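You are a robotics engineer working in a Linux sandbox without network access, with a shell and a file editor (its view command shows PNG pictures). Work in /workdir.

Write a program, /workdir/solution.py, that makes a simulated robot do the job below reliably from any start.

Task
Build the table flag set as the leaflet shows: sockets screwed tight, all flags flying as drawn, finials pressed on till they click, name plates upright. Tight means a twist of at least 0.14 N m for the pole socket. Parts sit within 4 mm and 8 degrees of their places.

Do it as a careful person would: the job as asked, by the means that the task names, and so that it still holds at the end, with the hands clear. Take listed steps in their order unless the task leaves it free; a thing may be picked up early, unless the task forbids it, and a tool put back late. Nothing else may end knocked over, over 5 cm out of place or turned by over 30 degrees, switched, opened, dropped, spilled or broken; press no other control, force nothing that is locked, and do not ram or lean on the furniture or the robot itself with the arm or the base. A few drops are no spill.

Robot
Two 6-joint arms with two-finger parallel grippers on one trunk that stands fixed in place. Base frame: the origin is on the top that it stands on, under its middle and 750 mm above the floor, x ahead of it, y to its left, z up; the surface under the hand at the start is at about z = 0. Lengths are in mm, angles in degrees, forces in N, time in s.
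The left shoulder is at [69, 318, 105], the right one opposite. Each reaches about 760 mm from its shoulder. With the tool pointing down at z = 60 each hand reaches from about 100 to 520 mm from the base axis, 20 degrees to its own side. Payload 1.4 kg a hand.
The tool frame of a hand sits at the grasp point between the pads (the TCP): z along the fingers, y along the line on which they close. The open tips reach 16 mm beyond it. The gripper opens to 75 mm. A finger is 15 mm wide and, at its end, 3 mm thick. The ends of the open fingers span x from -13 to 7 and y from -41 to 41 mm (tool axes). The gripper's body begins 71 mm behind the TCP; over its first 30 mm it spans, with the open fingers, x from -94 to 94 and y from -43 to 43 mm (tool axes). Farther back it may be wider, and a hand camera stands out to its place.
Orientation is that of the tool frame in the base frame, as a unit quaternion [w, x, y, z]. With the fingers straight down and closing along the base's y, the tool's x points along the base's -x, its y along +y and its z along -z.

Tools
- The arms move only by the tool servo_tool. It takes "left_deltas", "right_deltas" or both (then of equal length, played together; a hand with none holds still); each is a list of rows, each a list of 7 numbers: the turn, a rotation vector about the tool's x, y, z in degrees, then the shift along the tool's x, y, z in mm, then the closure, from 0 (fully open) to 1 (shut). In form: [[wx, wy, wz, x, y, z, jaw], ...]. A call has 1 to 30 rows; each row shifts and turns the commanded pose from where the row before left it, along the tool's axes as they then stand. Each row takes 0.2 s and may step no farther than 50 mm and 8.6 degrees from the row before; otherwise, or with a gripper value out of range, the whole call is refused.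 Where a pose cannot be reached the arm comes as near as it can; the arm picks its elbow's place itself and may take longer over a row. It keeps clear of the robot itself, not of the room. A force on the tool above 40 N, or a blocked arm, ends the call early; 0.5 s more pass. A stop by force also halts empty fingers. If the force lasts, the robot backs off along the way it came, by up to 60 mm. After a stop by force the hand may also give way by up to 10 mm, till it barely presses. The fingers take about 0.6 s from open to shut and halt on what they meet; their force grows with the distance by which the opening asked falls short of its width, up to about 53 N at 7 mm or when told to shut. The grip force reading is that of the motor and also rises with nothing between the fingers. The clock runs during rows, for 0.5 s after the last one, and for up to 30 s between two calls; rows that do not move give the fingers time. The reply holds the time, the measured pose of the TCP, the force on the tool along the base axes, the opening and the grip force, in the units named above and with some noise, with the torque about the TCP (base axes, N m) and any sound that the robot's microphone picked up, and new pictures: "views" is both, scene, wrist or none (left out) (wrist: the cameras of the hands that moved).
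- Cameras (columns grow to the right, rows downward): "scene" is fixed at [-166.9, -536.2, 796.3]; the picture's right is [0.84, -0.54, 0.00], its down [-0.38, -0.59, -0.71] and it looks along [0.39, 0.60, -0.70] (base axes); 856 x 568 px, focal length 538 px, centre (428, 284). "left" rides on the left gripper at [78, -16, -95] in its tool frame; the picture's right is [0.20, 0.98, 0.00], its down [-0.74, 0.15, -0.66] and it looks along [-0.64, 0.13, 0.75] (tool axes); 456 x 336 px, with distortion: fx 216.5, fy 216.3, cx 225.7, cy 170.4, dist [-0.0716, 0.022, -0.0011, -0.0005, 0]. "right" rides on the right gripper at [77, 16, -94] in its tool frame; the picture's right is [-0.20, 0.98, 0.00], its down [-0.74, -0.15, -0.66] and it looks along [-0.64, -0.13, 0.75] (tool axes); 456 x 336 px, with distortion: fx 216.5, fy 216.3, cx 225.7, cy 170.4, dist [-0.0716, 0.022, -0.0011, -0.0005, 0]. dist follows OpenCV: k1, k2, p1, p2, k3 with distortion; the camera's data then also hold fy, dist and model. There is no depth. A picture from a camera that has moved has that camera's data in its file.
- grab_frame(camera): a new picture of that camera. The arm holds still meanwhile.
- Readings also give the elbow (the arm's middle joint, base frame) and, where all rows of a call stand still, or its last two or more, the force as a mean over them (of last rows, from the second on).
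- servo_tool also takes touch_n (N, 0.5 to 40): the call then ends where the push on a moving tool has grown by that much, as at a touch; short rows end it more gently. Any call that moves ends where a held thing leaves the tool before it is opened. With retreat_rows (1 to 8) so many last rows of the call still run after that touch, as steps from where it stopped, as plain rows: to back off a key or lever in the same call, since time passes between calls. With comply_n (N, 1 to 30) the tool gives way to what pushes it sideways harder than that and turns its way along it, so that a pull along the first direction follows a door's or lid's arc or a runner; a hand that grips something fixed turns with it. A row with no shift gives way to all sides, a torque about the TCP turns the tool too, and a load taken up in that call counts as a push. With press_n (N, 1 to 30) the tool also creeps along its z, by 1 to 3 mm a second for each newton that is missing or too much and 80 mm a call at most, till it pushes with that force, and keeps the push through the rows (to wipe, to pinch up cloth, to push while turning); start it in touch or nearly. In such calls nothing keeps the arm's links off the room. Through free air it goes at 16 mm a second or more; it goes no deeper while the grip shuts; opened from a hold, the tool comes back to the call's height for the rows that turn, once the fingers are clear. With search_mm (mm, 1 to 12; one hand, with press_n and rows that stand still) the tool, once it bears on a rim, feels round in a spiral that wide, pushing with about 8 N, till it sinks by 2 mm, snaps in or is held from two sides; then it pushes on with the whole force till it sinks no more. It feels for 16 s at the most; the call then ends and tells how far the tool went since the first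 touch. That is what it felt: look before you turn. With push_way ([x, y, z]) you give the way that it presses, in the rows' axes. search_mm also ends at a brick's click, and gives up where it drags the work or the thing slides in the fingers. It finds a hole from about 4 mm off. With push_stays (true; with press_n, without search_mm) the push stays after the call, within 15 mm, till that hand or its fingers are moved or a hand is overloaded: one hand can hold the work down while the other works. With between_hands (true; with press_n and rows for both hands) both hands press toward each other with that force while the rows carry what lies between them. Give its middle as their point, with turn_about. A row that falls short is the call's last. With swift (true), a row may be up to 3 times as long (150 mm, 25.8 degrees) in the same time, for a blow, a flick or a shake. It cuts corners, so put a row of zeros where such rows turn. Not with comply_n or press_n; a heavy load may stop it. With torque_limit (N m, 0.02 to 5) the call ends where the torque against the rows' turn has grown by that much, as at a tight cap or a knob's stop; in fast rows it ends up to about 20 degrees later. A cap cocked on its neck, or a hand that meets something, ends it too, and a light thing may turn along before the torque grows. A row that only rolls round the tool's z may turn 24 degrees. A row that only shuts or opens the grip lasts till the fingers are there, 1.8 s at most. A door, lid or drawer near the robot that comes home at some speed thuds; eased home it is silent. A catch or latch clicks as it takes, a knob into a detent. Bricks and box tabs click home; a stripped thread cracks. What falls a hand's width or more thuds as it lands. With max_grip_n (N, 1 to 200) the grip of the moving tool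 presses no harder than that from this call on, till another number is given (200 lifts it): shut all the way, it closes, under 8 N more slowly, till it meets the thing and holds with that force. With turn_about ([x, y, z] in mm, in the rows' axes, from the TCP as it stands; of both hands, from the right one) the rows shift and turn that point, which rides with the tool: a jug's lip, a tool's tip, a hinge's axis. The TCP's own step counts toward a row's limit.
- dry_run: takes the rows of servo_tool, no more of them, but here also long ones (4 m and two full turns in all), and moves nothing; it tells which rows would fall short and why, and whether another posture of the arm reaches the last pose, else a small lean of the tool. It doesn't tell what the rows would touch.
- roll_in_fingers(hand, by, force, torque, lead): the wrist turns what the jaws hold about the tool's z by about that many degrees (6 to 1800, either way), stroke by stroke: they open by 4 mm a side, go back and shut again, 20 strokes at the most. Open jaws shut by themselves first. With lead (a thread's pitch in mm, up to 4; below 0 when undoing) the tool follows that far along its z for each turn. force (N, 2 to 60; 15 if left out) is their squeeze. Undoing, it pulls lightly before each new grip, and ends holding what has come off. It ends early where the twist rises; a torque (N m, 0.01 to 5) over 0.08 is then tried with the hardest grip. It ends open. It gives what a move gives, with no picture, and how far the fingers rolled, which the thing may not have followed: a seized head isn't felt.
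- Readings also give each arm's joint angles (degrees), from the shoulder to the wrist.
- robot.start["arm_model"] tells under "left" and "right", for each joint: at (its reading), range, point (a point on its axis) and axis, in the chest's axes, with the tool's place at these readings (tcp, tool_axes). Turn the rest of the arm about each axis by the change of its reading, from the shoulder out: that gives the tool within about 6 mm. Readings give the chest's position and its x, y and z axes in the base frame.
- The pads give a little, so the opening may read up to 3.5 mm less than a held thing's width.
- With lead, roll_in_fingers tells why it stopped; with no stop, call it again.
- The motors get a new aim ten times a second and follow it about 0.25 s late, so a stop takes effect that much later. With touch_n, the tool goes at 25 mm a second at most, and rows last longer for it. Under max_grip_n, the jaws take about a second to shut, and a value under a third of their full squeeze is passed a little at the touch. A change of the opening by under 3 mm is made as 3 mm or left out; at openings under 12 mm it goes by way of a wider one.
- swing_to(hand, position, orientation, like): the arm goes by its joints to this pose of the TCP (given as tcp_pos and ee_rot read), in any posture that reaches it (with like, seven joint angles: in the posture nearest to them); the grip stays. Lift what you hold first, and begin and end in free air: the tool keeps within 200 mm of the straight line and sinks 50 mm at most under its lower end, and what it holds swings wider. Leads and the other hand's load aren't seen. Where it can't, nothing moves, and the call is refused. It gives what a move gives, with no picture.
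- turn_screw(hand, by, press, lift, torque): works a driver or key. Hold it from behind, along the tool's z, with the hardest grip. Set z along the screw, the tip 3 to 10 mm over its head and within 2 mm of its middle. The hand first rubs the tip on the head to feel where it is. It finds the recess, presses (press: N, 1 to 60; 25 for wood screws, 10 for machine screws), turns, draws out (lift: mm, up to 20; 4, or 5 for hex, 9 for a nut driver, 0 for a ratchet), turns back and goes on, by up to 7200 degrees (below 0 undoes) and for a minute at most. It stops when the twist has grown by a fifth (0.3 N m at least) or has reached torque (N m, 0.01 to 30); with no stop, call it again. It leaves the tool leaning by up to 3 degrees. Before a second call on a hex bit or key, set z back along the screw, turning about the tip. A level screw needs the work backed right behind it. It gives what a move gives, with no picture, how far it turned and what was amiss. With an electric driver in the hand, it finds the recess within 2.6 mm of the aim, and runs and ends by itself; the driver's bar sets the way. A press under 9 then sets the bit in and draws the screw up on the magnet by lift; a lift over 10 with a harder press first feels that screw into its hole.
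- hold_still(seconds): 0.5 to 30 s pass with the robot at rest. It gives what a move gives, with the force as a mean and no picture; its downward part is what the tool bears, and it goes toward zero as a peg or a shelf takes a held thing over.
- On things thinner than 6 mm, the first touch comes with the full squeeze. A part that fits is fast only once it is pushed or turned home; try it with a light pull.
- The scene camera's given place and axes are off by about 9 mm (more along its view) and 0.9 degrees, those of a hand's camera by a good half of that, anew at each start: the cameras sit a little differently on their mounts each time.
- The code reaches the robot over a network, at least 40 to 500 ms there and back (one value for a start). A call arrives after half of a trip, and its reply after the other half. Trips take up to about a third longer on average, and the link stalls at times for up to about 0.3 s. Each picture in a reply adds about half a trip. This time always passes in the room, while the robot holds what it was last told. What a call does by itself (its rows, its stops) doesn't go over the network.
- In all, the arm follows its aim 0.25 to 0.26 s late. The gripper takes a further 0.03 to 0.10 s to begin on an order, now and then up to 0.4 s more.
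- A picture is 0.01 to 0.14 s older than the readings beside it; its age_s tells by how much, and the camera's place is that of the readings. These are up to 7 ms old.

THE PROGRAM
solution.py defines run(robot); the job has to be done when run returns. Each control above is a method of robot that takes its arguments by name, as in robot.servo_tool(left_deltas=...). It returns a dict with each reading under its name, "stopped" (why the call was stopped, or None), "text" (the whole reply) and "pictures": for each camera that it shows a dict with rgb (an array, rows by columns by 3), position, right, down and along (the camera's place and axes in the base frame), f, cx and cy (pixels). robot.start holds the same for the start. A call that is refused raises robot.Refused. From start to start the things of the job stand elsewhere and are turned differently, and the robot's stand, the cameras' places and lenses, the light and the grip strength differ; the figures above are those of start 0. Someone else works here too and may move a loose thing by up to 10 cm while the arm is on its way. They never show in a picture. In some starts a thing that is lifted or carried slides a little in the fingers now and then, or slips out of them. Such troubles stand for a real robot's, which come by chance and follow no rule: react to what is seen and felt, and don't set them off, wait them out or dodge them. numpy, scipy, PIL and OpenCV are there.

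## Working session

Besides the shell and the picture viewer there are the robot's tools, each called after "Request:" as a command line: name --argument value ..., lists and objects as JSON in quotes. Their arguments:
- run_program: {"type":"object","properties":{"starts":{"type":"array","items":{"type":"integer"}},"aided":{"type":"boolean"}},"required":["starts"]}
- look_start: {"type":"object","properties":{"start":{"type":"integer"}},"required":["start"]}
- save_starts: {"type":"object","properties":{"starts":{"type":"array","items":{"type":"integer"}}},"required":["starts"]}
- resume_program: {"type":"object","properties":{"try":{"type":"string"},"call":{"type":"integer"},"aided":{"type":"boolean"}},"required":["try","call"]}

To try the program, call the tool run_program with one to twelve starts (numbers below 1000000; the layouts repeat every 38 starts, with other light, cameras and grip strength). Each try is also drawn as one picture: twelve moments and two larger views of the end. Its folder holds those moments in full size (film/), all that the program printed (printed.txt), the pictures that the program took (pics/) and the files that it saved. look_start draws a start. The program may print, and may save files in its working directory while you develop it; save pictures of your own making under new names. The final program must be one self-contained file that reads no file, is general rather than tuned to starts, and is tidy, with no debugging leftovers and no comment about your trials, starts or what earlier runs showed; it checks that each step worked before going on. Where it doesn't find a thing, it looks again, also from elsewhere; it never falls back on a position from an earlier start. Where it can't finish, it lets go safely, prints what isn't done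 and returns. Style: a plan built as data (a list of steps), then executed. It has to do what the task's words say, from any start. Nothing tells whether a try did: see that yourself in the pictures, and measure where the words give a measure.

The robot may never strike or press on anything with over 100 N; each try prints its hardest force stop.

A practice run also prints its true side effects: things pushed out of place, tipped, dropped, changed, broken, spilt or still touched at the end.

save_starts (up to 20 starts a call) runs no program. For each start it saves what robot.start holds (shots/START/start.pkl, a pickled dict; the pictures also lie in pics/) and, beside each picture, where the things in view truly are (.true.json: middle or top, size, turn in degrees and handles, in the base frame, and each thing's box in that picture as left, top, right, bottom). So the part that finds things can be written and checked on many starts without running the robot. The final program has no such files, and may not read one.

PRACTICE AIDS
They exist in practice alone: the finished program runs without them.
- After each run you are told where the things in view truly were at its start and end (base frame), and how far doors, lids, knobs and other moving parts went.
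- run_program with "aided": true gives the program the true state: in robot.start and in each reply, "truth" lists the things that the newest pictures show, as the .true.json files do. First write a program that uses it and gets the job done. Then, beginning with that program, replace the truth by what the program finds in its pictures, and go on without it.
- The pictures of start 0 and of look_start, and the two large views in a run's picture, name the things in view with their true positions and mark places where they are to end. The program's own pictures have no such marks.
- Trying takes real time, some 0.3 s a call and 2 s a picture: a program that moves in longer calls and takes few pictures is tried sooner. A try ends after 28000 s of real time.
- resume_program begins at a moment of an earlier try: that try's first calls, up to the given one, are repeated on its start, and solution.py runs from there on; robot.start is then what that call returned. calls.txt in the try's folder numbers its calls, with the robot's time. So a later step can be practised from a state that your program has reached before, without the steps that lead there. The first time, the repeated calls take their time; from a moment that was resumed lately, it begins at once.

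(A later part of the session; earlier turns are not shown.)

Request:
run_program --starts '[56,60,74,86,88,69,93,95,96,97,99,100]' --aided true

```text
start 56: the program ran to its end; ended at 391 s after 195 calls; force stops 0; side effects: none; picture: runs/044_start56/film.png
truly, at the start (base frame, mm): flag set base middle [318.0, 9.0, 17.0], turned -168.0 degrees; flag pole middle [288.0, 365.0, 87.0], turned -90.0 degrees; chinese table flag middle [472.0, -322.0, 13.0], turned -127.0 degrees; flag pole middle [348.0, 365.0, 87.0], turned -90.0 degrees; office flag middle [308.0, -306.0, 16.0], turned -179.0 degrees; flag pole middle [408.0, 365.0, 87.0], turned -90.0 degrees; german table flag middle [348.0, -252.0, 37.0], turned -89.0 degrees; china name plate middle [348.0, -385.0, 25.0], turned 0.0 degrees; germany name plate middle [348.0, -350.0, 25.0], turned 0.0 degrees; pole socket middle [218.0, 254.0, 12.0], turned 126.0 degrees; finial middle [304.0, 331.0, 16.0], turned 129.0 degrees; pole socket middle [437.0, 140.0, 14.0], turned 64.0 degrees; finial middle [350.0, 195.0, 16.0], turned 178.0 degrees; pole socket middle [351.0, 251.0, 22.0], turned -177.0 degrees; finial middle [269.0, 194.0, 16.0], turned 56.0 degrees; pole board middle [348.0, 295.0, 18.0], turned -90.0 degrees
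truly, at the end (base frame, mm): flag set base middle [318.0, 9.0, 17.0], turned -168.0 degrees; flag pole middle [288.0, 365.0, 87.0], turned -90.0 degrees; chinese table flag middle [472.0, -322.0, 13.0], turned -128.0 degrees; flag pole middle [348.0, 365.0, 87.0], turned -90.0 degrees; office flag middle [245.0, -185.0, 15.0], turned 106.0 degrees; flag pole middle [408.0, 365.0, 87.0], turned -90.0 degrees; german table flag middle [308.0, -210.0, 37.0], turned -164.0 degrees; china name plate middle [348.0, -372.0, 25.0], turned 0.0 degrees; germany name plate middle [348.0, -337.0, 25.0], turned 0.0 degrees; pole socket middle [218.0, 254.0, 12.0], turned 126.0 degrees; finial middle [304.0, 331.0, 16.0], turned 129.0 degrees; pole socket middle [351.0, 251.0, 22.0], turned -177.0 degrees; finial middle [269.0, 194.0, 16.0], turned 56.0 degrees; pole board middle [348.0, 295.0, 18.0], turned -90.0 degrees; flag board middle [348.0, -283.0, 21.0], turned -90.0 degrees; yellow t-shirt middle [484.0, 554.0, 50.0], its own corners (two of the hem, then the upper outer ends) [[526.0, 649.0, 6.0], [508.0, 620.0, 6.0], [445.0, 651.0, 34.0], [458.0, 649.0, 8.0]], the middle of its top edge [462.0, 496.0, 84.0], 12% lying open
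0 left; 0 troubles

start 60: the program ran to its end; ended at 1207 s after 509 calls; force stops 0; side effects: none; picture: runs/044_start60/film.png
truly, at the start (base frame, mm): flag set base middle [275.0, 2.0, 17.0], turned -136.0 degrees; flag pole middle [288.0, 365.0, 87.0], turned -90.0 degrees; chinese table flag middle [437.0, -245.0, 16.0], turned -107.0 degrees; flag pole middle [348.0, 365.0, 87.0], turned -90.0 degrees; office flag middle [288.0, -252.0, 37.0], turned -90.0 degrees; flag pole middle [408.0, 365.0, 87.0], turned -90.0 degrees; german table flag middle [387.0, -253.0, 14.0], turned 141.0 degrees; china name plate middle [348.0, -385.0, 25.0], turned 0.0 degrees; germany name plate middle [348.0, -350.0, 25.0], turned 0.0 degrees; pole socket middle [236.0, 302.0, 16.0], turned -163.0 degrees; finial middle [254.0, 348.0, 16.0], turned -108.0 degrees; pole socket middle [254.0, 423.0, 12.0], turned 47.0 degrees; finial middle [379.0, 237.0, 16.0], turned -16.0 degrees; pole socket middle [459.0, 181.0, 14.0], turned -82.0 degrees; finial middle [218.0, 201.0, 8.0], turned -155.0 degrees; pole board middle [348.0, 295.0, 18.0], turned -90.0 degrees
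truly, at the end (base frame, mm): flag set base middle [275.0, 2.0, 17.0], turned -136.0 degrees; flag pole middle [288.0, 365.0, 87.0], turned -90.0 degrees; chinese table flag middle [454.0, -157.0, 12.0], turned -59.0 degrees; flag pole middle [348.0, 365.0, 87.0], turned -90.0 degrees; office flag middle [304.0, -202.0, 37.0], turned 0.0 degrees; flag pole middle [408.0, 365.0, 87.0], turned -90.0 degrees; german table flag middle [437.0, -202.0, 14.0], turned 149.0 degrees; china name plate middle [343.0, -370.0, 25.0], turned 7.0 degrees; germany name plate middle [339.0, -335.0, 25.0], turned 7.0 degrees; pole socket middle [236.0, 302.0, 16.0], turned -163.0 degrees; finial middle [254.0, 348.0, 16.0], turned -108.0 degrees; pole socket middle [254.0, 423.0, 12.0], turned 47.0 degrees; finial middle [379.0, 237.0, 16.0], turned -16.0 degrees; pole socket middle [459.0, 181.0, 14.0], turned -82.0 degrees; finial middle [218.0, 201.0, 8.0], turned -155.0 degrees; flag board middle [332.0, -280.0, 21.0], turned -83.0 degrees
0 left; 1 troubles

start 74: the program ran to its end; ended at 849 s after 392 calls; force stops 0; side effects: none; picture: runs/044_start74/film.png
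truly, at the start (base frame, mm): flag set base middle [259.0, 25.0, 17.0], turned -10.0 degrees; flag pole middle [238.0, 365.0, 87.0], turned -90.0 degrees; chinese table flag middle [352.0, -257.0, 16.0], turned 139.0 degrees; flag pole middle [298.0, 365.0, 87.0], turned -90.0 degrees; office flag middle [277.0, -309.0, 15.0], turned -8.0 degrees; flag pole middle [358.0, 365.0, 87.0], turned -90.0 degrees; german table flag middle [279.0, -267.0, 16.0], turned 164.0 degrees; china name plate middle [283.0, -385.0, 25.0], turned -8.0 degrees; germany name plate middle [288.0, -350.0, 25.0], turned -8.0 degrees; pole socket middle [379.0, 233.0, 20.0], turned 132.0 degrees; finial middle [258.0, 333.0, 16.0], turned 179.0 degrees; pole socket middle [191.0, 415.0, 12.0], turned 94.0 degrees; finial middle [206.0, 206.0, 16.0], turned 119.0 degrees; pole socket middle [406.0, 353.0, 16.0], turned -12.0 degrees; finial middle [179.0, 325.0, 8.0], turned 175.0 degrees; pole board middle [298.0, 295.0, 18.0], turned -90.0 degrees
truly, at the end (base frame, mm): flag set base middle [259.0, 25.0, 17.0], turned -10.0 degrees; flag pole middle [238.0, 365.0, 87.0], turned -90.0 degrees; chinese table flag middle [383.0, -305.0, 16.0], turned 27.0 degrees; flag pole middle [298.0, 365.0, 87.0], turned -90.0 degrees; office flag middle [435.0, -204.0, 18.0], turned -172.0 degrees; flag pole middle [358.0, 365.0, 87.0], turned -90.0 degrees; german table flag middle [444.0, -245.0, 17.0], turned -1.0 degrees; china name plate middle [283.0, -384.0, 25.0], turned -8.0 degrees; germany name plate middle [288.0, -350.0, 25.0], turned -8.0 degrees; pole socket middle [379.0, 233.0, 20.0], turned 132.0 degrees; finial middle [258.0, 333.0, 16.0], turned 179.0 degrees; pole socket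 middle [191.0, 415.0, 12.0], turned 94.0 degrees; finial middle [206.0, 206.0, 16.0], turned 119.0 degrees; pole socket middle [406.0, 353.0, 16.0], turned -12.0 degrees; finial middle [179.0, 325.0, 8.0], turned 175.0 degrees; flag board middle [296.0, -295.0, 21.0], turned -98.0 degrees
0 left; 1 troubles

start 86: the program ran to its end; ended at 2687 s after 1271 calls; force stops 0; side effects: none; picture: runs/044_start86/film.png
truly, at the start (base frame, mm): flag set base middle [268.0, -21.0, 17.0], turned -28.0 degrees; flag pole middle [288.0, 365.0, 87.0], turned -90.0 degrees; chinese table flag middle [425.0, -344.0, 12.0], turned 102.0 degrees; flag pole middle [348.0, 365.0, 87.0], turned -90.0 degrees; office flag middle [311.0, -284.0, 12.0], turned 79.0 degrees; flag pole middle [408.0, 365.0, 87.0], turned -90.0 degrees; german table flag middle [348.0, -252.0, 37.0], turned -90.0 degrees; china name plate middle [348.0, -385.0, 25.0], turned 0.0 degrees; germany name plate middle [348.0, -350.0, 25.0], turned 0.0 degrees; pole socket middle [201.0, 212.0, 12.0], turned -146.0 degrees; finial middle [259.0, 281.0, 16.0], turned -27.0 degrees; pole socket middle [220.0, 342.0, 14.0], turned 131.0 degrees; finial middle [313.0, 325.0, 16.0], turned 27.0 degrees; pole socket middle [245.0, 413.0, 16.0], turned 106.0 degrees; finial middle [379.0, 206.0, 16.0], turned 77.0 degrees; pole board middle [348.0, 295.0, 18.0], turned -90.0 degrees
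truly, at the end (base frame, mm): flag set base middle [268.0, -22.0, 17.0], turned -28.0 degrees; flag pole middle [160.0, 57.0, 115.0], turned -162.0 degrees; chinese table flag middle [199.0, 38.0, 146.0], turned -26.0 degrees; flag pole middle [345.0, -42.0, 115.0], turned 75.0 degrees; office flag middle [290.0, -14.0, 146.0], turned -31.0 degrees; flag pole middle [253.0, 8.0, 115.0], turned 73.0 degrees; german table flag middle [383.0, -62.0, 146.0], turned -28.0 degrees; china name plate middle [170.0, -3.0, 39.0], turned -28.0 degrees; germany name plate middle [352.0, -100.0, 39.0], turned -28.0 degrees; pole socket middle [250.0, 8.0, 41.0], turned 176.0 degrees; finial middle [163.0, 56.0, 199.0], turned 167.0 degrees; pole socket middle [343.0, -41.0, 41.0], turned -154.0 degrees; finial middle [256.0, 7.0, 199.0], turned 148.0 degrees; pole socket middle [157.0, 57.0, 41.0], turned 129.0 degrees; flag board middle [348.0, -296.0, 21.0], turned -90.0 degrees; pole board middle [347.0, 296.0, 18.0], turned -90.0 degrees
0 left; 1 troubles

start 88: the program ran to its end; ended at 3830 s after 1777 calls; force stops 0; side effects: none; picture: runs/044_start88/film.png
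truly, at the start (base frame, mm): flag set base middle [314.0, -47.0, 17.0], turned 1.0 degrees; flag pole middle [288.0, 365.0, 87.0], turned -90.0 degrees; chinese table flag middle [469.0, -216.0, 13.0], turned 117.0 degrees; flag pole middle [348.0, 365.0, 87.0], turned -90.0 degrees; office flag middle [204.0, -203.0, 8.0], turned -123.0 degrees; flag pole middle [408.0, 365.0, 87.0], turned -90.0 degrees; german table flag middle [386.0, -271.0, 12.0], turned -160.0 degrees; china name plate middle [336.0, -379.0, 25.0], turned -4.0 degrees; germany name plate middle [339.0, -344.0, 25.0], turned -4.0 degrees; pole socket middle [454.0, 223.0, 17.0], turned 3.0 degrees; finial middle [255.0, 363.0, 16.0], turned -69.0 degrees; pole socket middle [474.0, 333.0, 12.0], turned -7.0 degrees; finial middle [463.0, 404.0, 8.0], turned 95.0 degrees; pole socket middle [388.0, 245.0, 20.0], turned -49.0 degrees; pole board middle [348.0, 295.0, 18.0], turned -90.0 degrees; flag board middle [343.0, -289.0, 21.0], turned -94.0 degrees
truly, at the end (base frame, mm): flag set base middle [314.0, -47.0, 17.0], turned 0.0 degrees; flag pole middle [286.0, -29.0, 115.0], turned 64.0 degrees; chinese table flag middle [224.0, -27.0, 146.0], turned 2.0 degrees; flag pole middle [181.0, -29.0, 115.0], turned 63.0 degrees; office flag middle [329.0, -30.0, 146.0], turned -1.0 degrees; flag pole middle [391.0, -28.0, 115.0], turned 105.0 degrees; german table flag middle [434.0, -28.0, 146.0], turned 0.0 degrees; china name plate middle [220.0, -78.0, 39.0], turned 0.0 degrees; germany name plate middle [424.0, -76.0, 39.0], turned 0.0 degrees; pole socket middle [389.0, -28.0, 41.0], turned 150.0 degrees; finial middle [290.0, -30.0, 199.0], turned -165.0 degrees; pole socket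 middle [179.0, -30.0, 41.0], turned -119.0 degrees; pole socket middle [284.0, -29.0, 41.0], turned -141.0 degrees; finial middle [185.0, -28.0, 199.0], turned 14.0 degrees; pole board middle [348.0, 295.0, 18.0], turned -90.0 degrees; flag board middle [343.0, -289.0, 21.0], turned -94.0 degrees
0 left; 4 troubles

start 69: the program ran to its end; ended at 3438 s after 1533 calls; force stops 0; side effects: none; picture: runs/044_start69/film.png
truly, at the start (base frame, mm): flag set base middle [318.0, 0.0, 17.0], turned -90.0 degrees; flag pole middle [292.0, 371.0, 87.0], turned -90.0 degrees; chinese table flag middle [433.0, -375.0, 10.0], turned 76.0 degrees; flag pole middle [352.0, 371.0, 87.0], turned -90.0 degrees; office flag middle [246.0, -259.0, 9.0], turned -41.0 degrees; flag pole middle [412.0, 371.0, 87.0], turned -90.0 degrees; german table flag middle [343.0, -253.0, 37.0], turned -92.0 degrees; china name plate middle [340.0, -386.0, 25.0], turned -2.0 degrees; germany name plate middle [341.0, -351.0, 25.0], turned -2.0 degrees; pole socket middle [311.0, 301.0, 20.0], turned -6.0 degrees; finial middle [448.0, 345.0, 16.0], turned -32.0 degrees; pole socket middle [324.0, 224.0, 20.0], turned -32.0 degrees; finial middle [405.0, 272.0, 16.0], turned 65.0 degrees; pole socket middle [190.0, 386.0, 12.0], turned -24.0 degrees; finial middle [473.0, 417.0, 8.0], turned -85.0 degrees; flag board middle [342.0, -296.0, 21.0], turned -92.0 degrees
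truly, at the end (base frame, mm): flag set base middle [318.0, 0.0, 17.0], turned -90.0 degrees; flag pole middle [335.0, 133.0, 115.0], turned -134.0 degrees; chinese table flag middle [335.0, 90.0, 146.0], turned -90.0 degrees; office flag middle [336.0, -15.0, 146.0], turned -88.0 degrees; german table flag middle [333.0, -120.0, 146.0], turned -94.0 degrees; china name plate middle [288.0, 95.0, 39.0], turned 90.0 degrees; germany name plate middle [339.0, -343.0, 30.0], turned 1.0 degrees; pole socket middle [335.0, 135.0, 41.0], turned 23.0 degrees; finial middle [335.0, 129.0, 199.0], turned -32.0 degrees; finial middle [335.0, 24.0, 199.0], turned -148.0 degrees; pole socket middle [336.0, -75.0, 41.0], turned 101.0 degrees; pole board middle [351.0, 301.0, 18.0], turned -90.0 degrees; flag board middle [335.0, -290.0, 21.0], turned -90.0 degrees; yellow t-shirt middle [484.0, 554.0, 50.0], its own corners (two of the hem, then the upper outer ends) [[526.0, 649.0, 6.0], [508.0, 620.0, 6.0], [445.0, 651.0, 34.0], [458.0, 649.0, 8.0]], the middle of its top edge [462.0, 496.0, 84.0], 12% lying open; shirt basket middle [478.0, 550.0, 30.0], turned -90.0 degrees; yellow lead middle [503.0, -385.0, 7.0]
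2 left; 9 troubles

start 93: the program ran to its end; ended at 3247 s after 1297 calls; force stops 0; side effects: none; picture: runs/044_start93/film.png
truly, at the start (base frame, mm): flag set base middle [295.0, 50.0, 17.0], turned -179.0 degrees; flag pole middle [288.0, 365.0, 87.0], turned -90.0 degrees; chinese table flag middle [420.0, -218.0, 37.0], turned 30.0 degrees; flag pole middle [348.0, 365.0, 87.0], turned -90.0 degrees; office flag middle [260.0, -231.0, 13.0], turned -49.0 degrees; flag pole middle [408.0, 365.0, 87.0], turned -90.0 degrees; german table flag middle [348.0, -252.0, 37.0], turned -90.0 degrees; china name plate middle [348.0, -385.0, 25.0], turned 0.0 degrees; germany name plate middle [348.0, -350.0, 25.0], turned 0.0 degrees; pole socket middle [485.0, 275.0, 12.0], turned -6.0 degrees; finial middle [411.0, 226.0, 16.0], turned 94.0 degrees; pole socket middle [244.0, 182.0, 16.0], turned -48.0 degrees; finial middle [230.0, 321.0, 8.0], turned -139.0 degrees; pole socket middle [459.0, 175.0, 14.0], turned -113.0 degrees; finial middle [197.0, 282.0, 8.0], turned 8.0 degrees; flag board middle [348.0, -295.0, 21.0], turned -90.0 degrees
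truly, at the end (base frame, mm): flag set base middle [295.0, 50.0, 17.0], turned -179.0 degrees; flag pole middle [218.0, 31.0, 115.0], turned 97.0 degrees; chinese table flag middle [385.0, 33.0, 146.0], turned -178.0 degrees; flag pole middle [323.0, 33.0, 115.0], turned 81.0 degrees; office flag middle [280.0, 34.0, 146.0], turned 179.0 degrees; flag pole middle [428.0, 35.0, 115.0], turned 101.0 degrees; german table flag middle [175.0, 29.0, 146.0], turned -178.0 degrees; china name plate middle [389.0, 82.0, 39.0], turned 1.0 degrees; germany name plate middle [185.0, 78.0, 39.0], turned 1.0 degrees; pole socket middle [221.0, 31.0, 41.0], turned 23.0 degrees; finial middle [215.0, 31.0, 199.0], turned -178.0 degrees; pole socket middle [430.0, 35.0, 41.0], turned -121.0 degrees; finial middle [425.0, 34.0, 199.0], turned 34.0 degrees; pole socket middle [325.0, 33.0, 41.0], turned 87.0 degrees; finial middle [319.0, 33.0, 199.0], turned 104.0 degrees; pole board middle [347.0, 296.0, 18.0], turned -90.0 degrees
0 left; 3 troubles

start 95: the program ran to its end; ended at 2891 s after 1306 calls; force stops 0; side effects: none; picture: runs/044_start95/film.png
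truly, at the start (base frame, mm): flag set base middle [241.0, 30.0, 17.0], turned 178.0 degrees; flag pole middle [238.0, 365.0, 87.0], turned -90.0 degrees; chinese table flag middle [411.0, -222.0, 13.0], turned 93.0 degrees; flag pole middle [298.0, 365.0, 87.0], turned -90.0 degrees; office flag middle [205.0, -222.0, 9.0], turned -52.0 degrees; flag pole middle [358.0, 365.0, 87.0], turned -90.0 degrees; german table flag middle [411.0, -353.0, 13.0], turned 112.0 degrees; china name plate middle [298.0, -385.0, 25.0], turned 0.0 degrees; germany name plate middle [298.0, -350.0, 25.0], turned 0.0 degrees; pole socket middle [220.0, 320.0, 20.0], turned 117.0 degrees; finial middle [449.0, 246.0, 8.0], turned 65.0 degrees; pole socket middle [362.0, 247.0, 20.0], turned 122.0 degrees; finial middle [317.0, 249.0, 16.0], turned 91.0 degrees; pole socket middle [338.0, 326.0, 20.0], turned 50.0 degrees; finial middle [182.0, 275.0, 8.0], turned -122.0 degrees; pole board middle [298.0, 295.0, 18.0], turned -90.0 degrees
truly, at the end (base frame, mm): flag set base middle [241.0, 31.0, 17.0], turned 178.0 degrees; flag pole middle [267.0, 12.0, 115.0], turned -171.0 degrees; chinese table flag middle [330.0, 9.0, 146.0], turned 177.0 degrees; flag pole middle [372.0, 7.0, 115.0], turned 92.0 degrees; office flag middle [225.0, 13.0, 146.0], turned 179.0 degrees; flag pole middle [162.0, 16.0, 115.0], turned 64.0 degrees; german table flag middle [120.0, 18.0, 146.0], turned 177.0 degrees; china name plate middle [337.0, 57.0, 39.0], turned -3.0 degrees; pole socket middle [375.0, 7.0, 41.0], turned 143.0 degrees; finial middle [159.0, 16.0, 199.0], turned 141.0 degrees; finial middle [369.0, 7.0, 199.0], turned 96.0 degrees; pole socket middle [270.0, 12.0, 41.0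], turned -85.0 degrees; finial middle [264.0, 12.0, 199.0], turned 103.0 degrees; pole board middle [297.0, 296.0, 18.0], turned -90.0 degrees; flag board middle [298.0, -295.0, 21.0], turned -90.0 degrees; yellow t-shirt middle [434.0, 554.0, 50.0], its own corners (two of the hem, then the upper outer ends) [[476.0, 649.0, 6.0], [458.0, 620.0, 6.0], [395.0, 651.0, 34.0], [408.0, 649.0, 8.0]], the middle of its top edge [412.0, 496.0, 84.0], 12% lying open
0 left; 1 troubles

start 96: the program ran to its end; ended at 2619 s after 1289 calls; force stops 0; side effects: none; picture: runs/044_start96/film.png
truly, at the start (base frame, mm): flag set base middle [319.0, 53.0, 17.0], turned 149.0 degrees; flag pole middle [288.0, 415.0, 87.0], turned -90.0 degrees; chinese table flag middle [238.0, -210.0, 12.0], turned 111.0 degrees; flag pole middle [348.0, 415.0, 87.0], turned -90.0 degrees; office flag middle [324.0, -404.0, 8.0], turned 111.0 degrees; flag pole middle [408.0, 415.0, 87.0], turned -90.0 degrees; german table flag middle [420.0, -225.0, 12.0], turned -67.0 degrees; china name plate middle [342.0, -330.0, 25.0], turned 3.0 degrees; germany name plate middle [340.0, -295.0, 25.0], turned 3.0 degrees; pole socket middle [430.0, 383.0, 20.0], turned 98.0 degrees; finial middle [232.0, 387.0, 8.0], turned -131.0 degrees; pole socket middle [383.0, 272.0, 22.0], turned 158.0 degrees; finial middle [483.0, 333.0, 8.0], turned -20.0 degrees; pole socket middle [465.0, 222.0, 12.0], turned -29.0 degrees; finial middle [376.0, 347.0, 16.0], turned -167.0 degrees; flag board middle [337.0, -240.0, 21.0], turned -87.0 degrees
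truly, at the end (base frame, mm): flag set base middle [318.0, 52.0, 17.0], turned 149.0 degrees; flag pole middle [422.0, -32.0, 115.0], turned 90.0 degrees; chinese table flag middle [386.0, -9.0, 146.0], turned 148.0 degrees; flag pole middle [332.0, 23.0, 115.0], turned 82.0 degrees; office flag middle [296.0, 45.0, 146.0], turned 149.0 degrees; flag pole middle [242.0, 76.0, 115.0], turned 82.0 degrees; german table flag middle [205.0, 98.0, 146.0], turned 149.0 degrees; china name plate middle [415.0, 29.0, 39.0], turned -31.0 degrees; germany name plate middle [238.0, 135.0, 44.0], turned -31.0 degrees; pole socket middle [245.0, 75.0, 41.0], turned 94.0 degrees; finial middle [239.0, 77.0, 199.0], turned 133.0 degrees; pole socket middle [425.0, -33.0, 41.0], turned -112.0 degrees; finial middle [330.0, 25.0, 199.0], turned 46.0 degrees; pole socket middle [335.0, 21.0, 41.0], turned -76.0 degrees; finial middle [419.0, -30.0, 199.0], turned 178.0 degrees; pole board middle [347.0, 346.0, 18.0], turned -90.0 degrees
0 left; 1 troubles

start 97: the program ran to its end; ended at 2709 s after 1215 calls; force stops 0; side effects: none; picture: runs/044_start97/film.png
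truly, at the start (base frame, mm): flag set base middle [298.0, 22.0, 17.0], turned -40.0 degrees; flag pole middle [288.0, 365.0, 87.0], turned -90.0 degrees; chinese table flag middle [471.0, -187.0, 14.0], turned -55.0 degrees; flag pole middle [348.0, 365.0, 87.0], turned -90.0 degrees; office flag middle [260.0, -240.0, 12.0], turned -5.0 degrees; flag pole middle [408.0, 365.0, 87.0], turned -90.0 degrees; german table flag middle [316.0, -232.0, 37.0], turned -95.0 degrees; china name plate middle [304.0, -364.0, 25.0], turned -5.0 degrees; germany name plate middle [307.0, -330.0, 25.0], turned -5.0 degrees; pole socket middle [389.0, 288.0, 20.0], turned 127.0 degrees; finial middle [340.0, 217.0, 16.0], turned -38.0 degrees; pole socket middle [242.0, 401.0, 16.0], turned 56.0 degrees; finial middle [307.0, 311.0, 16.0], turned 127.0 degrees; pole socket middle [485.0, 221.0, 12.0], turned 49.0 degrees; finial middle [234.0, 291.0, 8.0], turned 133.0 degrees; flag board middle [312.0, -275.0, 21.0], turned -95.0 degrees
truly, at the end (base frame, mm): flag set base middle [297.0, 21.0, 17.0], turned -40.0 degrees; flag pole middle [208.0, 121.0, 115.0], turned 114.0 degrees; chinese table flag middle [241.0, 93.0, 146.0], turned -39.0 degrees; flag pole middle [289.0, 54.0, 115.0], turned 67.0 degrees; office flag middle [324.0, 29.0, 146.0], turned -36.0 degrees; flag pole middle [368.0, -16.0, 115.0], turned -150.0 degrees; german table flag middle [399.0, -45.0, 146.0], turned -42.0 degrees; china name plate middle [206.0, 60.0, 39.0], turned -40.0 degrees; germany name plate middle [362.0, -73.0, 39.0], turned -41.0 degrees; pole socket middle [286.0, 55.0, 41.0], turned 26.0 degrees; finial middle [292.0, 53.0, 199.0], turned 153.0 degrees; pole socket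 middle [206.0, 123.0, 41.0], turned 89.0 degrees; finial middle [210.0, 118.0, 199.0], turned 170.0 degrees; pole socket middle [366.0, -14.0, 41.0], turned 178.0 degrees; finial middle [370.0, -19.0, 199.0], turned 158.0 degrees; pole board middle [348.0, 295.0, 18.0], turned -90.0 degrees
0 left; 0 troubles

start 99: the program ran to its end; ended at 3350 s after 1454 calls; force stops 0; side effects: none; picture: runs/044_start99/film.png
truly, at the start (base frame, mm): flag set base middle [348.0, -198.0, 17.0], turned 82.0 degrees; flag pole middle [288.0, 165.0, 87.0], turned -90.0 degrees; chinese table flag middle [408.0, -452.0, 37.0], turned -90.0 degrees; flag pole middle [348.0, 165.0, 87.0], turned -90.0 degrees; office flag middle [338.0, -444.0, 37.0], turned -52.0 degrees; flag pole middle [408.0, 165.0, 87.0], turned -90.0 degrees; german table flag middle [443.0, -419.0, 9.0], turned -94.0 degrees; china name plate middle [348.0, -585.0, 25.0], turned 0.0 degrees; germany name plate middle [348.0, -550.0, 25.0], turned 0.0 degrees; pole socket middle [396.0, 63.0, 20.0], turned 163.0 degrees; pole socket middle [185.0, 100.0, 12.0], turned -6.0 degrees; finial middle [399.0, 124.0, 16.0], turned 87.0 degrees; pole socket middle [464.0, 138.0, 12.0], turned 14.0 degrees; finial middle [327.0, 132.0, 16.0], turned -57.0 degrees; yellow t-shirt middle [484.0, 354.0, 50.0], its own corners (two of the hem, then the upper outer ends) [[526.0, 449.0, 6.0], [508.0, 420.0, 6.0], [445.0, 451.0, 34.0], [458.0, 449.0, 8.0]], the middle of its top edge [462.0, 296.0, 84.0], 12% lying open; shirt basket middle [478.0, 350.0, 30.0], turned -90.0 degrees
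truly, at the end (base frame, mm): flag set base middle [348.0, -199.0, 17.0], turned 82.0 degrees; flag pole middle [313.0, -327.0, 115.0], turned -33.0 degrees; chinese table flag middle [320.0, -285.0, 146.0], turned 80.0 degrees; flag pole middle [326.0, -223.0, 115.0], turned 147.0 degrees; office flag middle [334.0, -181.0, 146.0], turned 79.0 degrees; flag pole middle [341.0, -119.0, 115.0], turned -134.0 degrees; german table flag middle [348.0, -77.0, 146.0], turned 80.0 degrees; china name plate middle [364.0, -297.0, 39.0], turned 82.0 degrees; germany name plate middle [393.0, -94.0, 39.0], turned 82.0 degrees; pole socket middle [312.0, -330.0, 41.0], turned 149.0 degrees; finial middle [341.0, -116.0, 199.0], turned 173.0 degrees; pole socket middle [326.0, -226.0, 41.0], turned 60.0 degrees; finial middle [327.0, -220.0, 199.0], turned 141.0 degrees; pole socket middle [341.0, -122.0, 41.0], turned -157.0 degrees; finial middle [314.0, -324.0, 199.0], turned -129.0 degrees; flag board middle [348.0, -495.0, 21.0], turned -90.0 degrees
0 left; 2 troubles

start 100: the simulator could not run this start; take another
```

```bash
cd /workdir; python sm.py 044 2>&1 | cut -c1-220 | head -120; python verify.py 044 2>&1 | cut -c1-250
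```

```text
044_start56  [0 loorou0] [63@138 finpar0] [63@138 pulapaanyflathaarestutog0] ? [63@138 end] | ['the flag set is built', 'end clock 390.7 cpu 66 calls 138']
044_start60  [0 loorou0] [63@150 finpar0] [69@203 pulapaanyflathaarestutog0] ? !238 not every office flag is to be seen
  [238@790 pulapaanyflathaarestutog1] ? [238@790 end] | ['the flag set is built', 'end clock 1207.3 cpu 190 calls 354']
044_start69  [0 loorou0] [63@142 finpar0] [63@142 pulapaanyflathaarestutog0] [63@142 scrChisoctig0] !79 the left arm was stopped: stopped in row 6 (left hand): the held thing !80 the socket is not between the fingers
  [80@216 scroffsoctig0] [210@606 scrGersoctig0] ? [329@961 scrChisoctig1] [474@1401 staChipolsoc0] [518@1502 staoffpolsoc0] [564@1618 staGerpolsoc0] [606@1718 flyGerfla0] [646@1821 flyofffla0] [721@2033 flyChifla0] [772
  [917@2559 preGerfin1] !997 the finial doesn't find its seat
  [1007@2795 preGerfin2] [1073@2967 staChiplaslo0] [1112@3061 staGerplaslo0] ? !1132 the Germany plate has moved (0.36 0.36)
  [1132@3124 staGerplaslo1] !1145 the hand doesn't get square to the Germany plate
  [1145@3157 staGerplaslo2] !1173 the fingers missed the Germany plate and shut to 42 mm
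  [1174@3231 staGerplaslo3] !1188 the fingers missed the Germany plate and shut to 3 mm
  [1189@3262 staGerplaslo4] ? !1234 the fingers missed the Germany plate and shut to 43 mm
  [1235@3396 staGerplaslo5] !1251 the hand doesn't get square to the Germany plate
  [1235@3396 end] | ['end clock 3437.9 cpu 268 calls 1252']
044_start74  [0 loorou0] [63@134 finpar0] [121@402 pulapaanyflathaarestutog0] ? !241 the German flag doesn't show clearly
  [241@769 pulapaanyflathaarestutog1] ? [241@769 end] | ['the flag set is built', 'end clock 848.8 cpu 165 calls 267']
044_start86  [0 loorou0] [63@133 finpar0] [63@133 pulapaanyflathaarestutog0] [63@133 scrChisoctig0] !78 the hand doesn't get square to the socket
  [79@204 scroffsoctig0] [194@541 scrGersoctig0] [340@966 scrChisoctig1] [453@1297 staChipolsoc0] [501@1401 staoffpolsoc0] [548@1515 staGerpolsoc0] [593@1616 flyGerfla0] [631@1717 flyofffla0] [691@1868 flyChifla0] [771@2
044_start88  [0 loorou0] [63@144 finpar0] [93@302 pulapaanyflathaarestutog0] [93@302 scrChisoctig0] [189@614 scroffsoctig0] ? [326@1003 scrGersoctig0] [458@1382 staChipolsoc0] [503@1494 staoffpolsoc0] [550@1617 staGerpol
  [847@2390 preofffin0] [868@2451 preGerfin0] !883 the hand doesn't get square to the finial
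  [884@2493 preChifin1] slid !940 the finial doesn't click
  [950@2651 preGerfin1] !987 the finial doesn't click
  [997@2762 staGerpolsoc0] [1092@3002 flyGerfla0] [1190@3272 preChifin2] [1249@3434 preGerfin2] [1290@3549 staChiplaslo0] [1326@3633 staGerplaslo0] [1393@3780 chethaallflastiflyasdra0] [1393@3780 end] | ['the flag set is
044_start93  [0 loorou0] [63@177 finpar0] [63@177 pulapaanyflathaarestutog0] [63@177 scrChisoctig0] [161@513 scroffsoctig0] [249@808 scrGersoctig0] [361@1173 staChipolsoc0] [403@1290 staoffpolsoc0] [450@1428 staGerpolsoc
  [519@1630 flyGerfla1] !521 the right arm was stopped: the pose is out of its reach slid [534@1672 flyofffla0] [599@1884 flyChifla0] [650@2040 flyGerfla2] [765@2414 preChifin0] ? !831 the finial doesn't click
  [833@2620 preofffin0] [857@2693 preGerfin0] [894@2800 preChifin1] slid [930@2910 staChiplaslo0] [974@3049 staGerplaslo0] [1021@3193 chethaallflastiflyasdra0] [1021@3193 end] | ['the flag set is built', 'end clock 3246.
044_start95  [0 loorou0] [63@145 finpar0] [63@145 pulapaanyflathaarestutog0] [63@145 scrChisoctig0] [203@569 scroffsoctig0] [328@945 scrGersoctig0] [470@1360 staChipolsoc0] [514@1462 staoffpolsoc0] [557@1568 staGerpolsoc
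  [682@1880 flyofffla1] [742@2045 flyChifla0] [787@2170 preChifin0] [847@2321 preofffin0] [879@2402 preGerfin0] [964@2621 staChiplaslo0] [1007@2735 staGerplaslo0] [1049@2843 chethaallflastiflyasdra0] [1049@2843 end] | ['
044_start96  [0 loorou0] [63@131 finpar0] [69@181 pulapaanyflathaarestutog0] [69@181 scrChisoctig0] [192@523 scroffsoctig0] [302@836 scrGersoctig0] [408@1128 staChipolsoc0] [450@1218 staoffpolsoc0] [493@1314 staGerpolsoc
  [934@2400 staGerplaslo1] [975@2495 chethaallflastiflyasdra0] [975@2495 end] | ['the flag set is built', 'end clock 2619.3 cpu 182 calls 1021']
044_start97  [0 loorou0] [65@147 finpar0] [69@188 pulapaanyflathaarestutog0] [69@188 scrChisoctig0] [177@523 scroffsoctig0] [284@834 scrGersoctig0] [432@1256 staChipolsoc0] [474@1360 staoffpolsoc0] [517@1464 staGerpolsoc
044_start99  [0 loorou0] [63@142 finpar0] !84 not every office flag is to be seen
  [84@245 finpar1] [113@401 pulapaanyflathaarestutog0] [122@421 scrChisoctig0] [215@718 scroffsoctig0] [310@1016 scrGersoctig0] [435@1400 staChipolsoc0] [476@1506 staoffpolsoc0] !494 the pole sticks in its pole board
  [502@1578 staGerpolsoc0] [550@1688 staoffpolsoc1] [597@1802 flyGerfla0] [659@1980 flyofffla0] [734@2182 flyChifla0] [784@2330 preChifin0] [850@2515 preofffin0] [964@2810 preGerfin0] [1027@2975 staChiplaslo0] ? [1101@31
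044_start56 flags [40, -86, 4] ['socket0 missing', 'socket1 missing', 'socket2 missing', 'g pole0 missing', 'g pole1 missing']
044_start60 flags [77, 136, -75] ['socket0 missing', 'socket1 missing', 'socket2 missing', 'g pole0 missing', 'g pole1 missing']
044_start69 flags [0, 2, -4] ['plate1 [233.  51.] z30 tilt10 yaw-89.0']
044_start74 flags [37, -162, 9] ['socket0 missing', 'socket1 missing', 'socket2 missing', 'g pole0 missing', 'g pole1 missing']
044_start86 flags [2, -3, 0] OK
044_start88 flags [2, -1, 0] OK
044_start93 flags [1, -2, 1] OK
044_start95 flags [-1, 1, -1] OK
044_start96 flags [-1, 0, 0] ['plate1 [1. 0.] z44 tilt6 yaw0.0']
044_start97 flags [1, 4, -2] OK
044_start99 flags [-2, -3, -2] OK
```

```bash
cd /workdir && grep -h -A0 "EXP\|TROUBLE" runs/044_start56/out.txt runs/044_start60/out.txt runs/044_start74/out.txt | cut -c1-200
```

```text
EXP areas [('German flag', 'office flag', np.int64(412))] call 72
EXP pry 8.542071597604037 right 46 28 [np.float64(0.862008031307063), np.float64(0.9551867226896462)] 0.0
--
EXP down [-2.59 -3.95 -0.02 -0.64  0.56 -0.11] [1.7 0.9 4.2]
EXP open 48 width 48.3 grip 0.1 [-2.75 -8.84  0.58 -1.42  0.54 -0.31] [ 1.5 -2.7  4.8] None 
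EXP open 51 width 50.8 grip 0.1 [ -2.72 -10.11   0.55  -1.72   0.53  -0.4 ] [ 1.5 -4.4  5. ] None 
EXP open 54 width 53.5 grip 0.0 [ -2.81 -11.56   0.55  -1.82   0.6   -0.29] [ 0.5 -2.5  4.2] None 
EXP open 75 width 74.5 grip 0.2 [ -2.75 -14.43   1.68  -2.65   0.74  -0.4 ] [ 0.1 -4.1  4.7] None 
EXP open 75 width 74.5 grip 0.0 [ -2.65 -14.35   1.6   -2.63   0.7   -0.39] [-0.3 -4.8  5.2] None 
EXP open 75 width 74.5 grip 0.1 [ -2.66 -14.28   1.54  -2.63   0.71  -0.38] [ 0.4 -4.3  4.7] None 
EXP open 75 width 74.5 grip 0.2 [ -2.65 -14.15   1.54  -2.62   0.7   -0.36] [ 0.1 -4.3  5.8] None 
EXP open 75 width 74.5 grip 0.1 [ -2.68 -13.96   1.48  -2.64   0.71  -0.3 ] [ 0.2 -4.3  4.7] None 
EXP shaken width 74.5 [ -2.52 -13.61   1.39  -2.42   0.82  -0.15] [-0.3 -5.5  6.3]
EXP shaken width 74.5 [ -2.44 -13.22   1.29  -2.36   0.85   0.01] [ 0.1 -4.5  6.1]
EXP shaken width 74.5 [ -2.25 -13.21   1.22  -2.36   0.89   0.01] [ 0.3 -4.7  5.6]
--
EXP areas [('German flag', 'office flag', np.int64(400))] call 137
EXP no pry
--
EXP areas [('German flag', 'Chinese flag', np.int64(608))] call 78
EXP pry -1.7991774563407417 right 35 39 [np.float64(0.9870149033215228), np.float64(0.9591428137791196)] 0.0
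--
EXP down [-1.72  0.14  0.71 -0.13  0.1   0.  ] [-1.1 -0.5  4.7]
EXP open 37 width 37.1 grip 0.0 [-4.28 -3.13  1.13 -0.68  0.72  0.09] [-1.  -1.   4.9] None 
EXP open 40 width 40.0 grip 0.0 [-4.71 -3.23  1.35 -0.81  0.77  0.14] [-0.7 -1.2  4. ] None 
EXP open 43 width 42.9 grip 0.1 [-5.09 -3.27  1.28 -0.78  0.83  0.11] [ 2.5 -1.   6.6] None 
EXP open 75 width 74.8 grip 0.1 [-10.67 -10.6    2.86  -2.05   2.1   -0.07] [ 1.2 -2.1  5.7] None 
EXP open 75 width 74.8 grip 0.0 [-10.18  -9.49   2.7   -1.86   1.97   0.01] [ 2.6 -2.1  6.4] None 
EXP open 75 width 74.8 grip 0.0 [-9.81 -8.9   2.5  -1.73  1.86  0.03] [ 0.1 -2.7  5.7] None 
EXP open 75 width 74.8 grip 0.1 [-9.42 -8.25  2.47 -1.65  1.75  0.09] [ 1.  -2.1  6. ] None 
EXP open 75 width 74.8 grip 0.1 [-9.25 -7.79  2.35 -1.53  1.71  0.11] [-0.8 -1.7  6.3] None 
EXP shaken width 74.8 [-9.22 -6.89  2.08 -1.45  1.85  0.21] [ 0.3 -1.5  6. ]
EXP shaken width 74.8 [-8.99 -5.86  2.15 -1.36  2.    0.32] [-2.3 -2.7  5. ]
EXP shaken width 74.8 [-8.73 -5.3   2.06 -1.29  2.07  0.48] [-4.8 -2.   5.8]
--
EXP areas [('German flag', 'Chinese flag', np.int64(596))] call 124
EXP pry -0.31125404831627945 right 38 36 [np.float64(0.9321889769496607), np.float64(0.9831642538517862)] 0.0
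--
EXP down [-0.78  1.17 -0.38 -0.14  0.17  0.13] [ 2.4 -0.1  5. ]
EXP open 40 width 37.1 grip 0.1 [-0.46  1.1   0.   -0.02  0.17  0.17] [-2.  -0.7  3.8] None 
EXP open 43 width 38.1 grip 0.2 [-0.37  1.62  0.25 -0.03  0.11  0.25] [0.6 0.5 4.6] None 
EXP open 46 width 39.5 grip 0.0 [-0.37  1.54  0.25 -0.03  0.11  0.24] [-0.1 -0.3  4.5] None 
EXP open 75 width 42.8 grip 0.0 [-0.46  1.08  0.31 -0.22  0.13  0.36] [-0.5 -0.6  4.5] None 
EXP open 75 width 44.5 grip 0.1 [-0.93  1.    0.11 -0.23  0.23  0.47] [-0.8 -1.   5.6] None 
EXP open 75 width 45.9 grip 0.1 [-1.    0.84  0.1  -0.24  0.25  0.46] [-1.3  0.   5.1] None 
EXP open 75 width 47.5 grip 0.2 [-1.18  0.83  0.15 -0.25  0.31  0.46] [-0.5  0.   4.7] None 
EXP open 75 width 49.0 grip 0.0 [-1.18  0.75  0.23 -0.25  0.3   0.45] [-1.3  0.2  6.1] None 
EXP shaken width 50.4 [-1.49  0.61  0.1  -0.35  0.33  0.47] [-5.1 -1.5  2.7]
EXP shaken width 51.7 [-1.39  0.4   0.31 -0.25  0.45  0.28] [-1.6 -1.2  5.2]
EXP shaken width 53.0 [-1.41 -0.14  0.37 -0.23  0.32  0.3 ] [-0.9  0.6  5.2]
--
TROUBLE at call 238 []
--
EXP areas [('German flag', 'Chinese flag', np.int64(240))] call 293
EXP pry -4.824836582301552 right 8 66 [np.float64(0.9648228247200894), np.float64(0.8118463945071963)] 14.0
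--
EXP down [-2.79  0.21 -2.67 -0.26  0.71  0.14] [-3.  -0.2  4.3]
EXP open 10 width 9.9 grip 0.1 [-2.55  2.14 -2.42  0.49  0.78  0.13] [0.6 1.8 4.5] None 
EXP open 13 width 12.7 grip 0.0 [-2.82  2.68 -2.59  0.67  0.85  0.18] [-1.7  0.1  3.8] None 
EXP open 16 width 15.7 grip 0.0 [-2.89  3.79 -2.47  0.81  0.83  0.21] [-2.   0.1  5.6] None 
EXP open 75 width 74.6 grip 0.0 [-4.04 20.1   0.65  4.45  0.8   0.92] [-1.3  4.7  5.3] None 
EXP open 75 width 74.6 grip 0.1 [-4.05 19.94  0.57  4.43  0.81  0.9 ] [-1.   4.4  5.4] None 
EXP open 75 width 74.6 grip 0.1 [-3.95 19.81  0.58  4.35  0.77  0.89] [-0.8  4.   4.7] None 
EXP open 75 width 74.6 grip 0.1 [-3.88 19.63  0.51  4.32  0.76  0.97] [-1.6  5.1  5.1] None 
EXP open 75 width 74.6 grip 0.0 [-3.95 19.52  0.35  4.32  0.76  0.97] [-1.4  4.   6.3] None 
EXP shaken width 74.6 [-4.   19.41  0.28  4.13  0.76  0.98] [-2.9  3.2  5.6]
EXP shaken width 74.6 [-3.92 19.5   0.11  3.94  0.76  0.92] [-2.   3.6  5.7]
EXP shaken width 74.6 [-4.17 19.28  0.11  4.01  0.56  1.03] [-1.6  3.9  4.2]
--
EXP areas [('German flag', 'Chinese flag', np.int64(24))] call 353
EXP no pry
--
EXP areas [('Chinese flag', 'German flag', np.int64(272)), ('German flag', 'office flag', np.int64(448))] call 135
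EXP pry -3.752439377505029 right 33 41 [np.float64(0.9551181035863685), np.float64(0.9723992807528976)] 0.0
--
EXP down [-0.76  0.44  0.06  0.16  0.13  0.11] [2.6 1.5 5.4]
EXP open 35 width 33.0 grip 0.0 [-1.77  1.14  0.41  0.42  0.45  0.21] [-1.1  0.5  5.2] None 
EXP open 38 width 34.3 grip 0.1 [-1.84  1.13  0.32  0.42  0.48  0.32] [0.4 1.5 6.3] None 
EXP open 41 width 37.2 grip 0.2 [-2.01  0.98  0.26  0.4   0.48  0.3 ] [1.1 0.8 6.4] None 
EXP open 75 width 43.1 grip 0.0 [ 0.13 -1.11  0.52 -0.14 -0.01  0.5 ] [0.5 0.3 5. ] None 
EXP open 75 width 45.5 grip 0.1 [ 0.48 -1.35  0.56 -0.22 -0.04  0.82] [ 1.7 -0.2  5.6] None 
EXP open 75 width 48.2 grip 0.0 [ 0.65 -1.48  0.69 -0.23 -0.05  0.79] [1.2 0.3 5.7] None 
EXP open 75 width 51.0 grip 0.1 [ 0.77 -1.33  0.69 -0.21 -0.1   0.81] [ 1.4 -0.4  6. ] None 
EXP open 75 width 53.7 grip 0.0 [ 0.94 -1.48  0.77 -0.22 -0.13  0.89] [1.9 0.5 5.7] None 
EXP shaken width 56.1 [ 1.72 -0.71  0.88 -0.35  0.08  1.19] [ 5.5 -0.8  7.3]
EXP shaken width 58.5 [ 2.32 -1.96  1.36 -0.58 -0.32  1.52] [-0.3 -1.4  5.9]
EXP shaken width 60.7 [ 3.13 -2.7   1.61 -0.86 -0.38  1.84] [ 1.2 -2.   6.7]
--
TROUBLE at call 241 []
--
EXP areas [] call 265
EXP no pry
```

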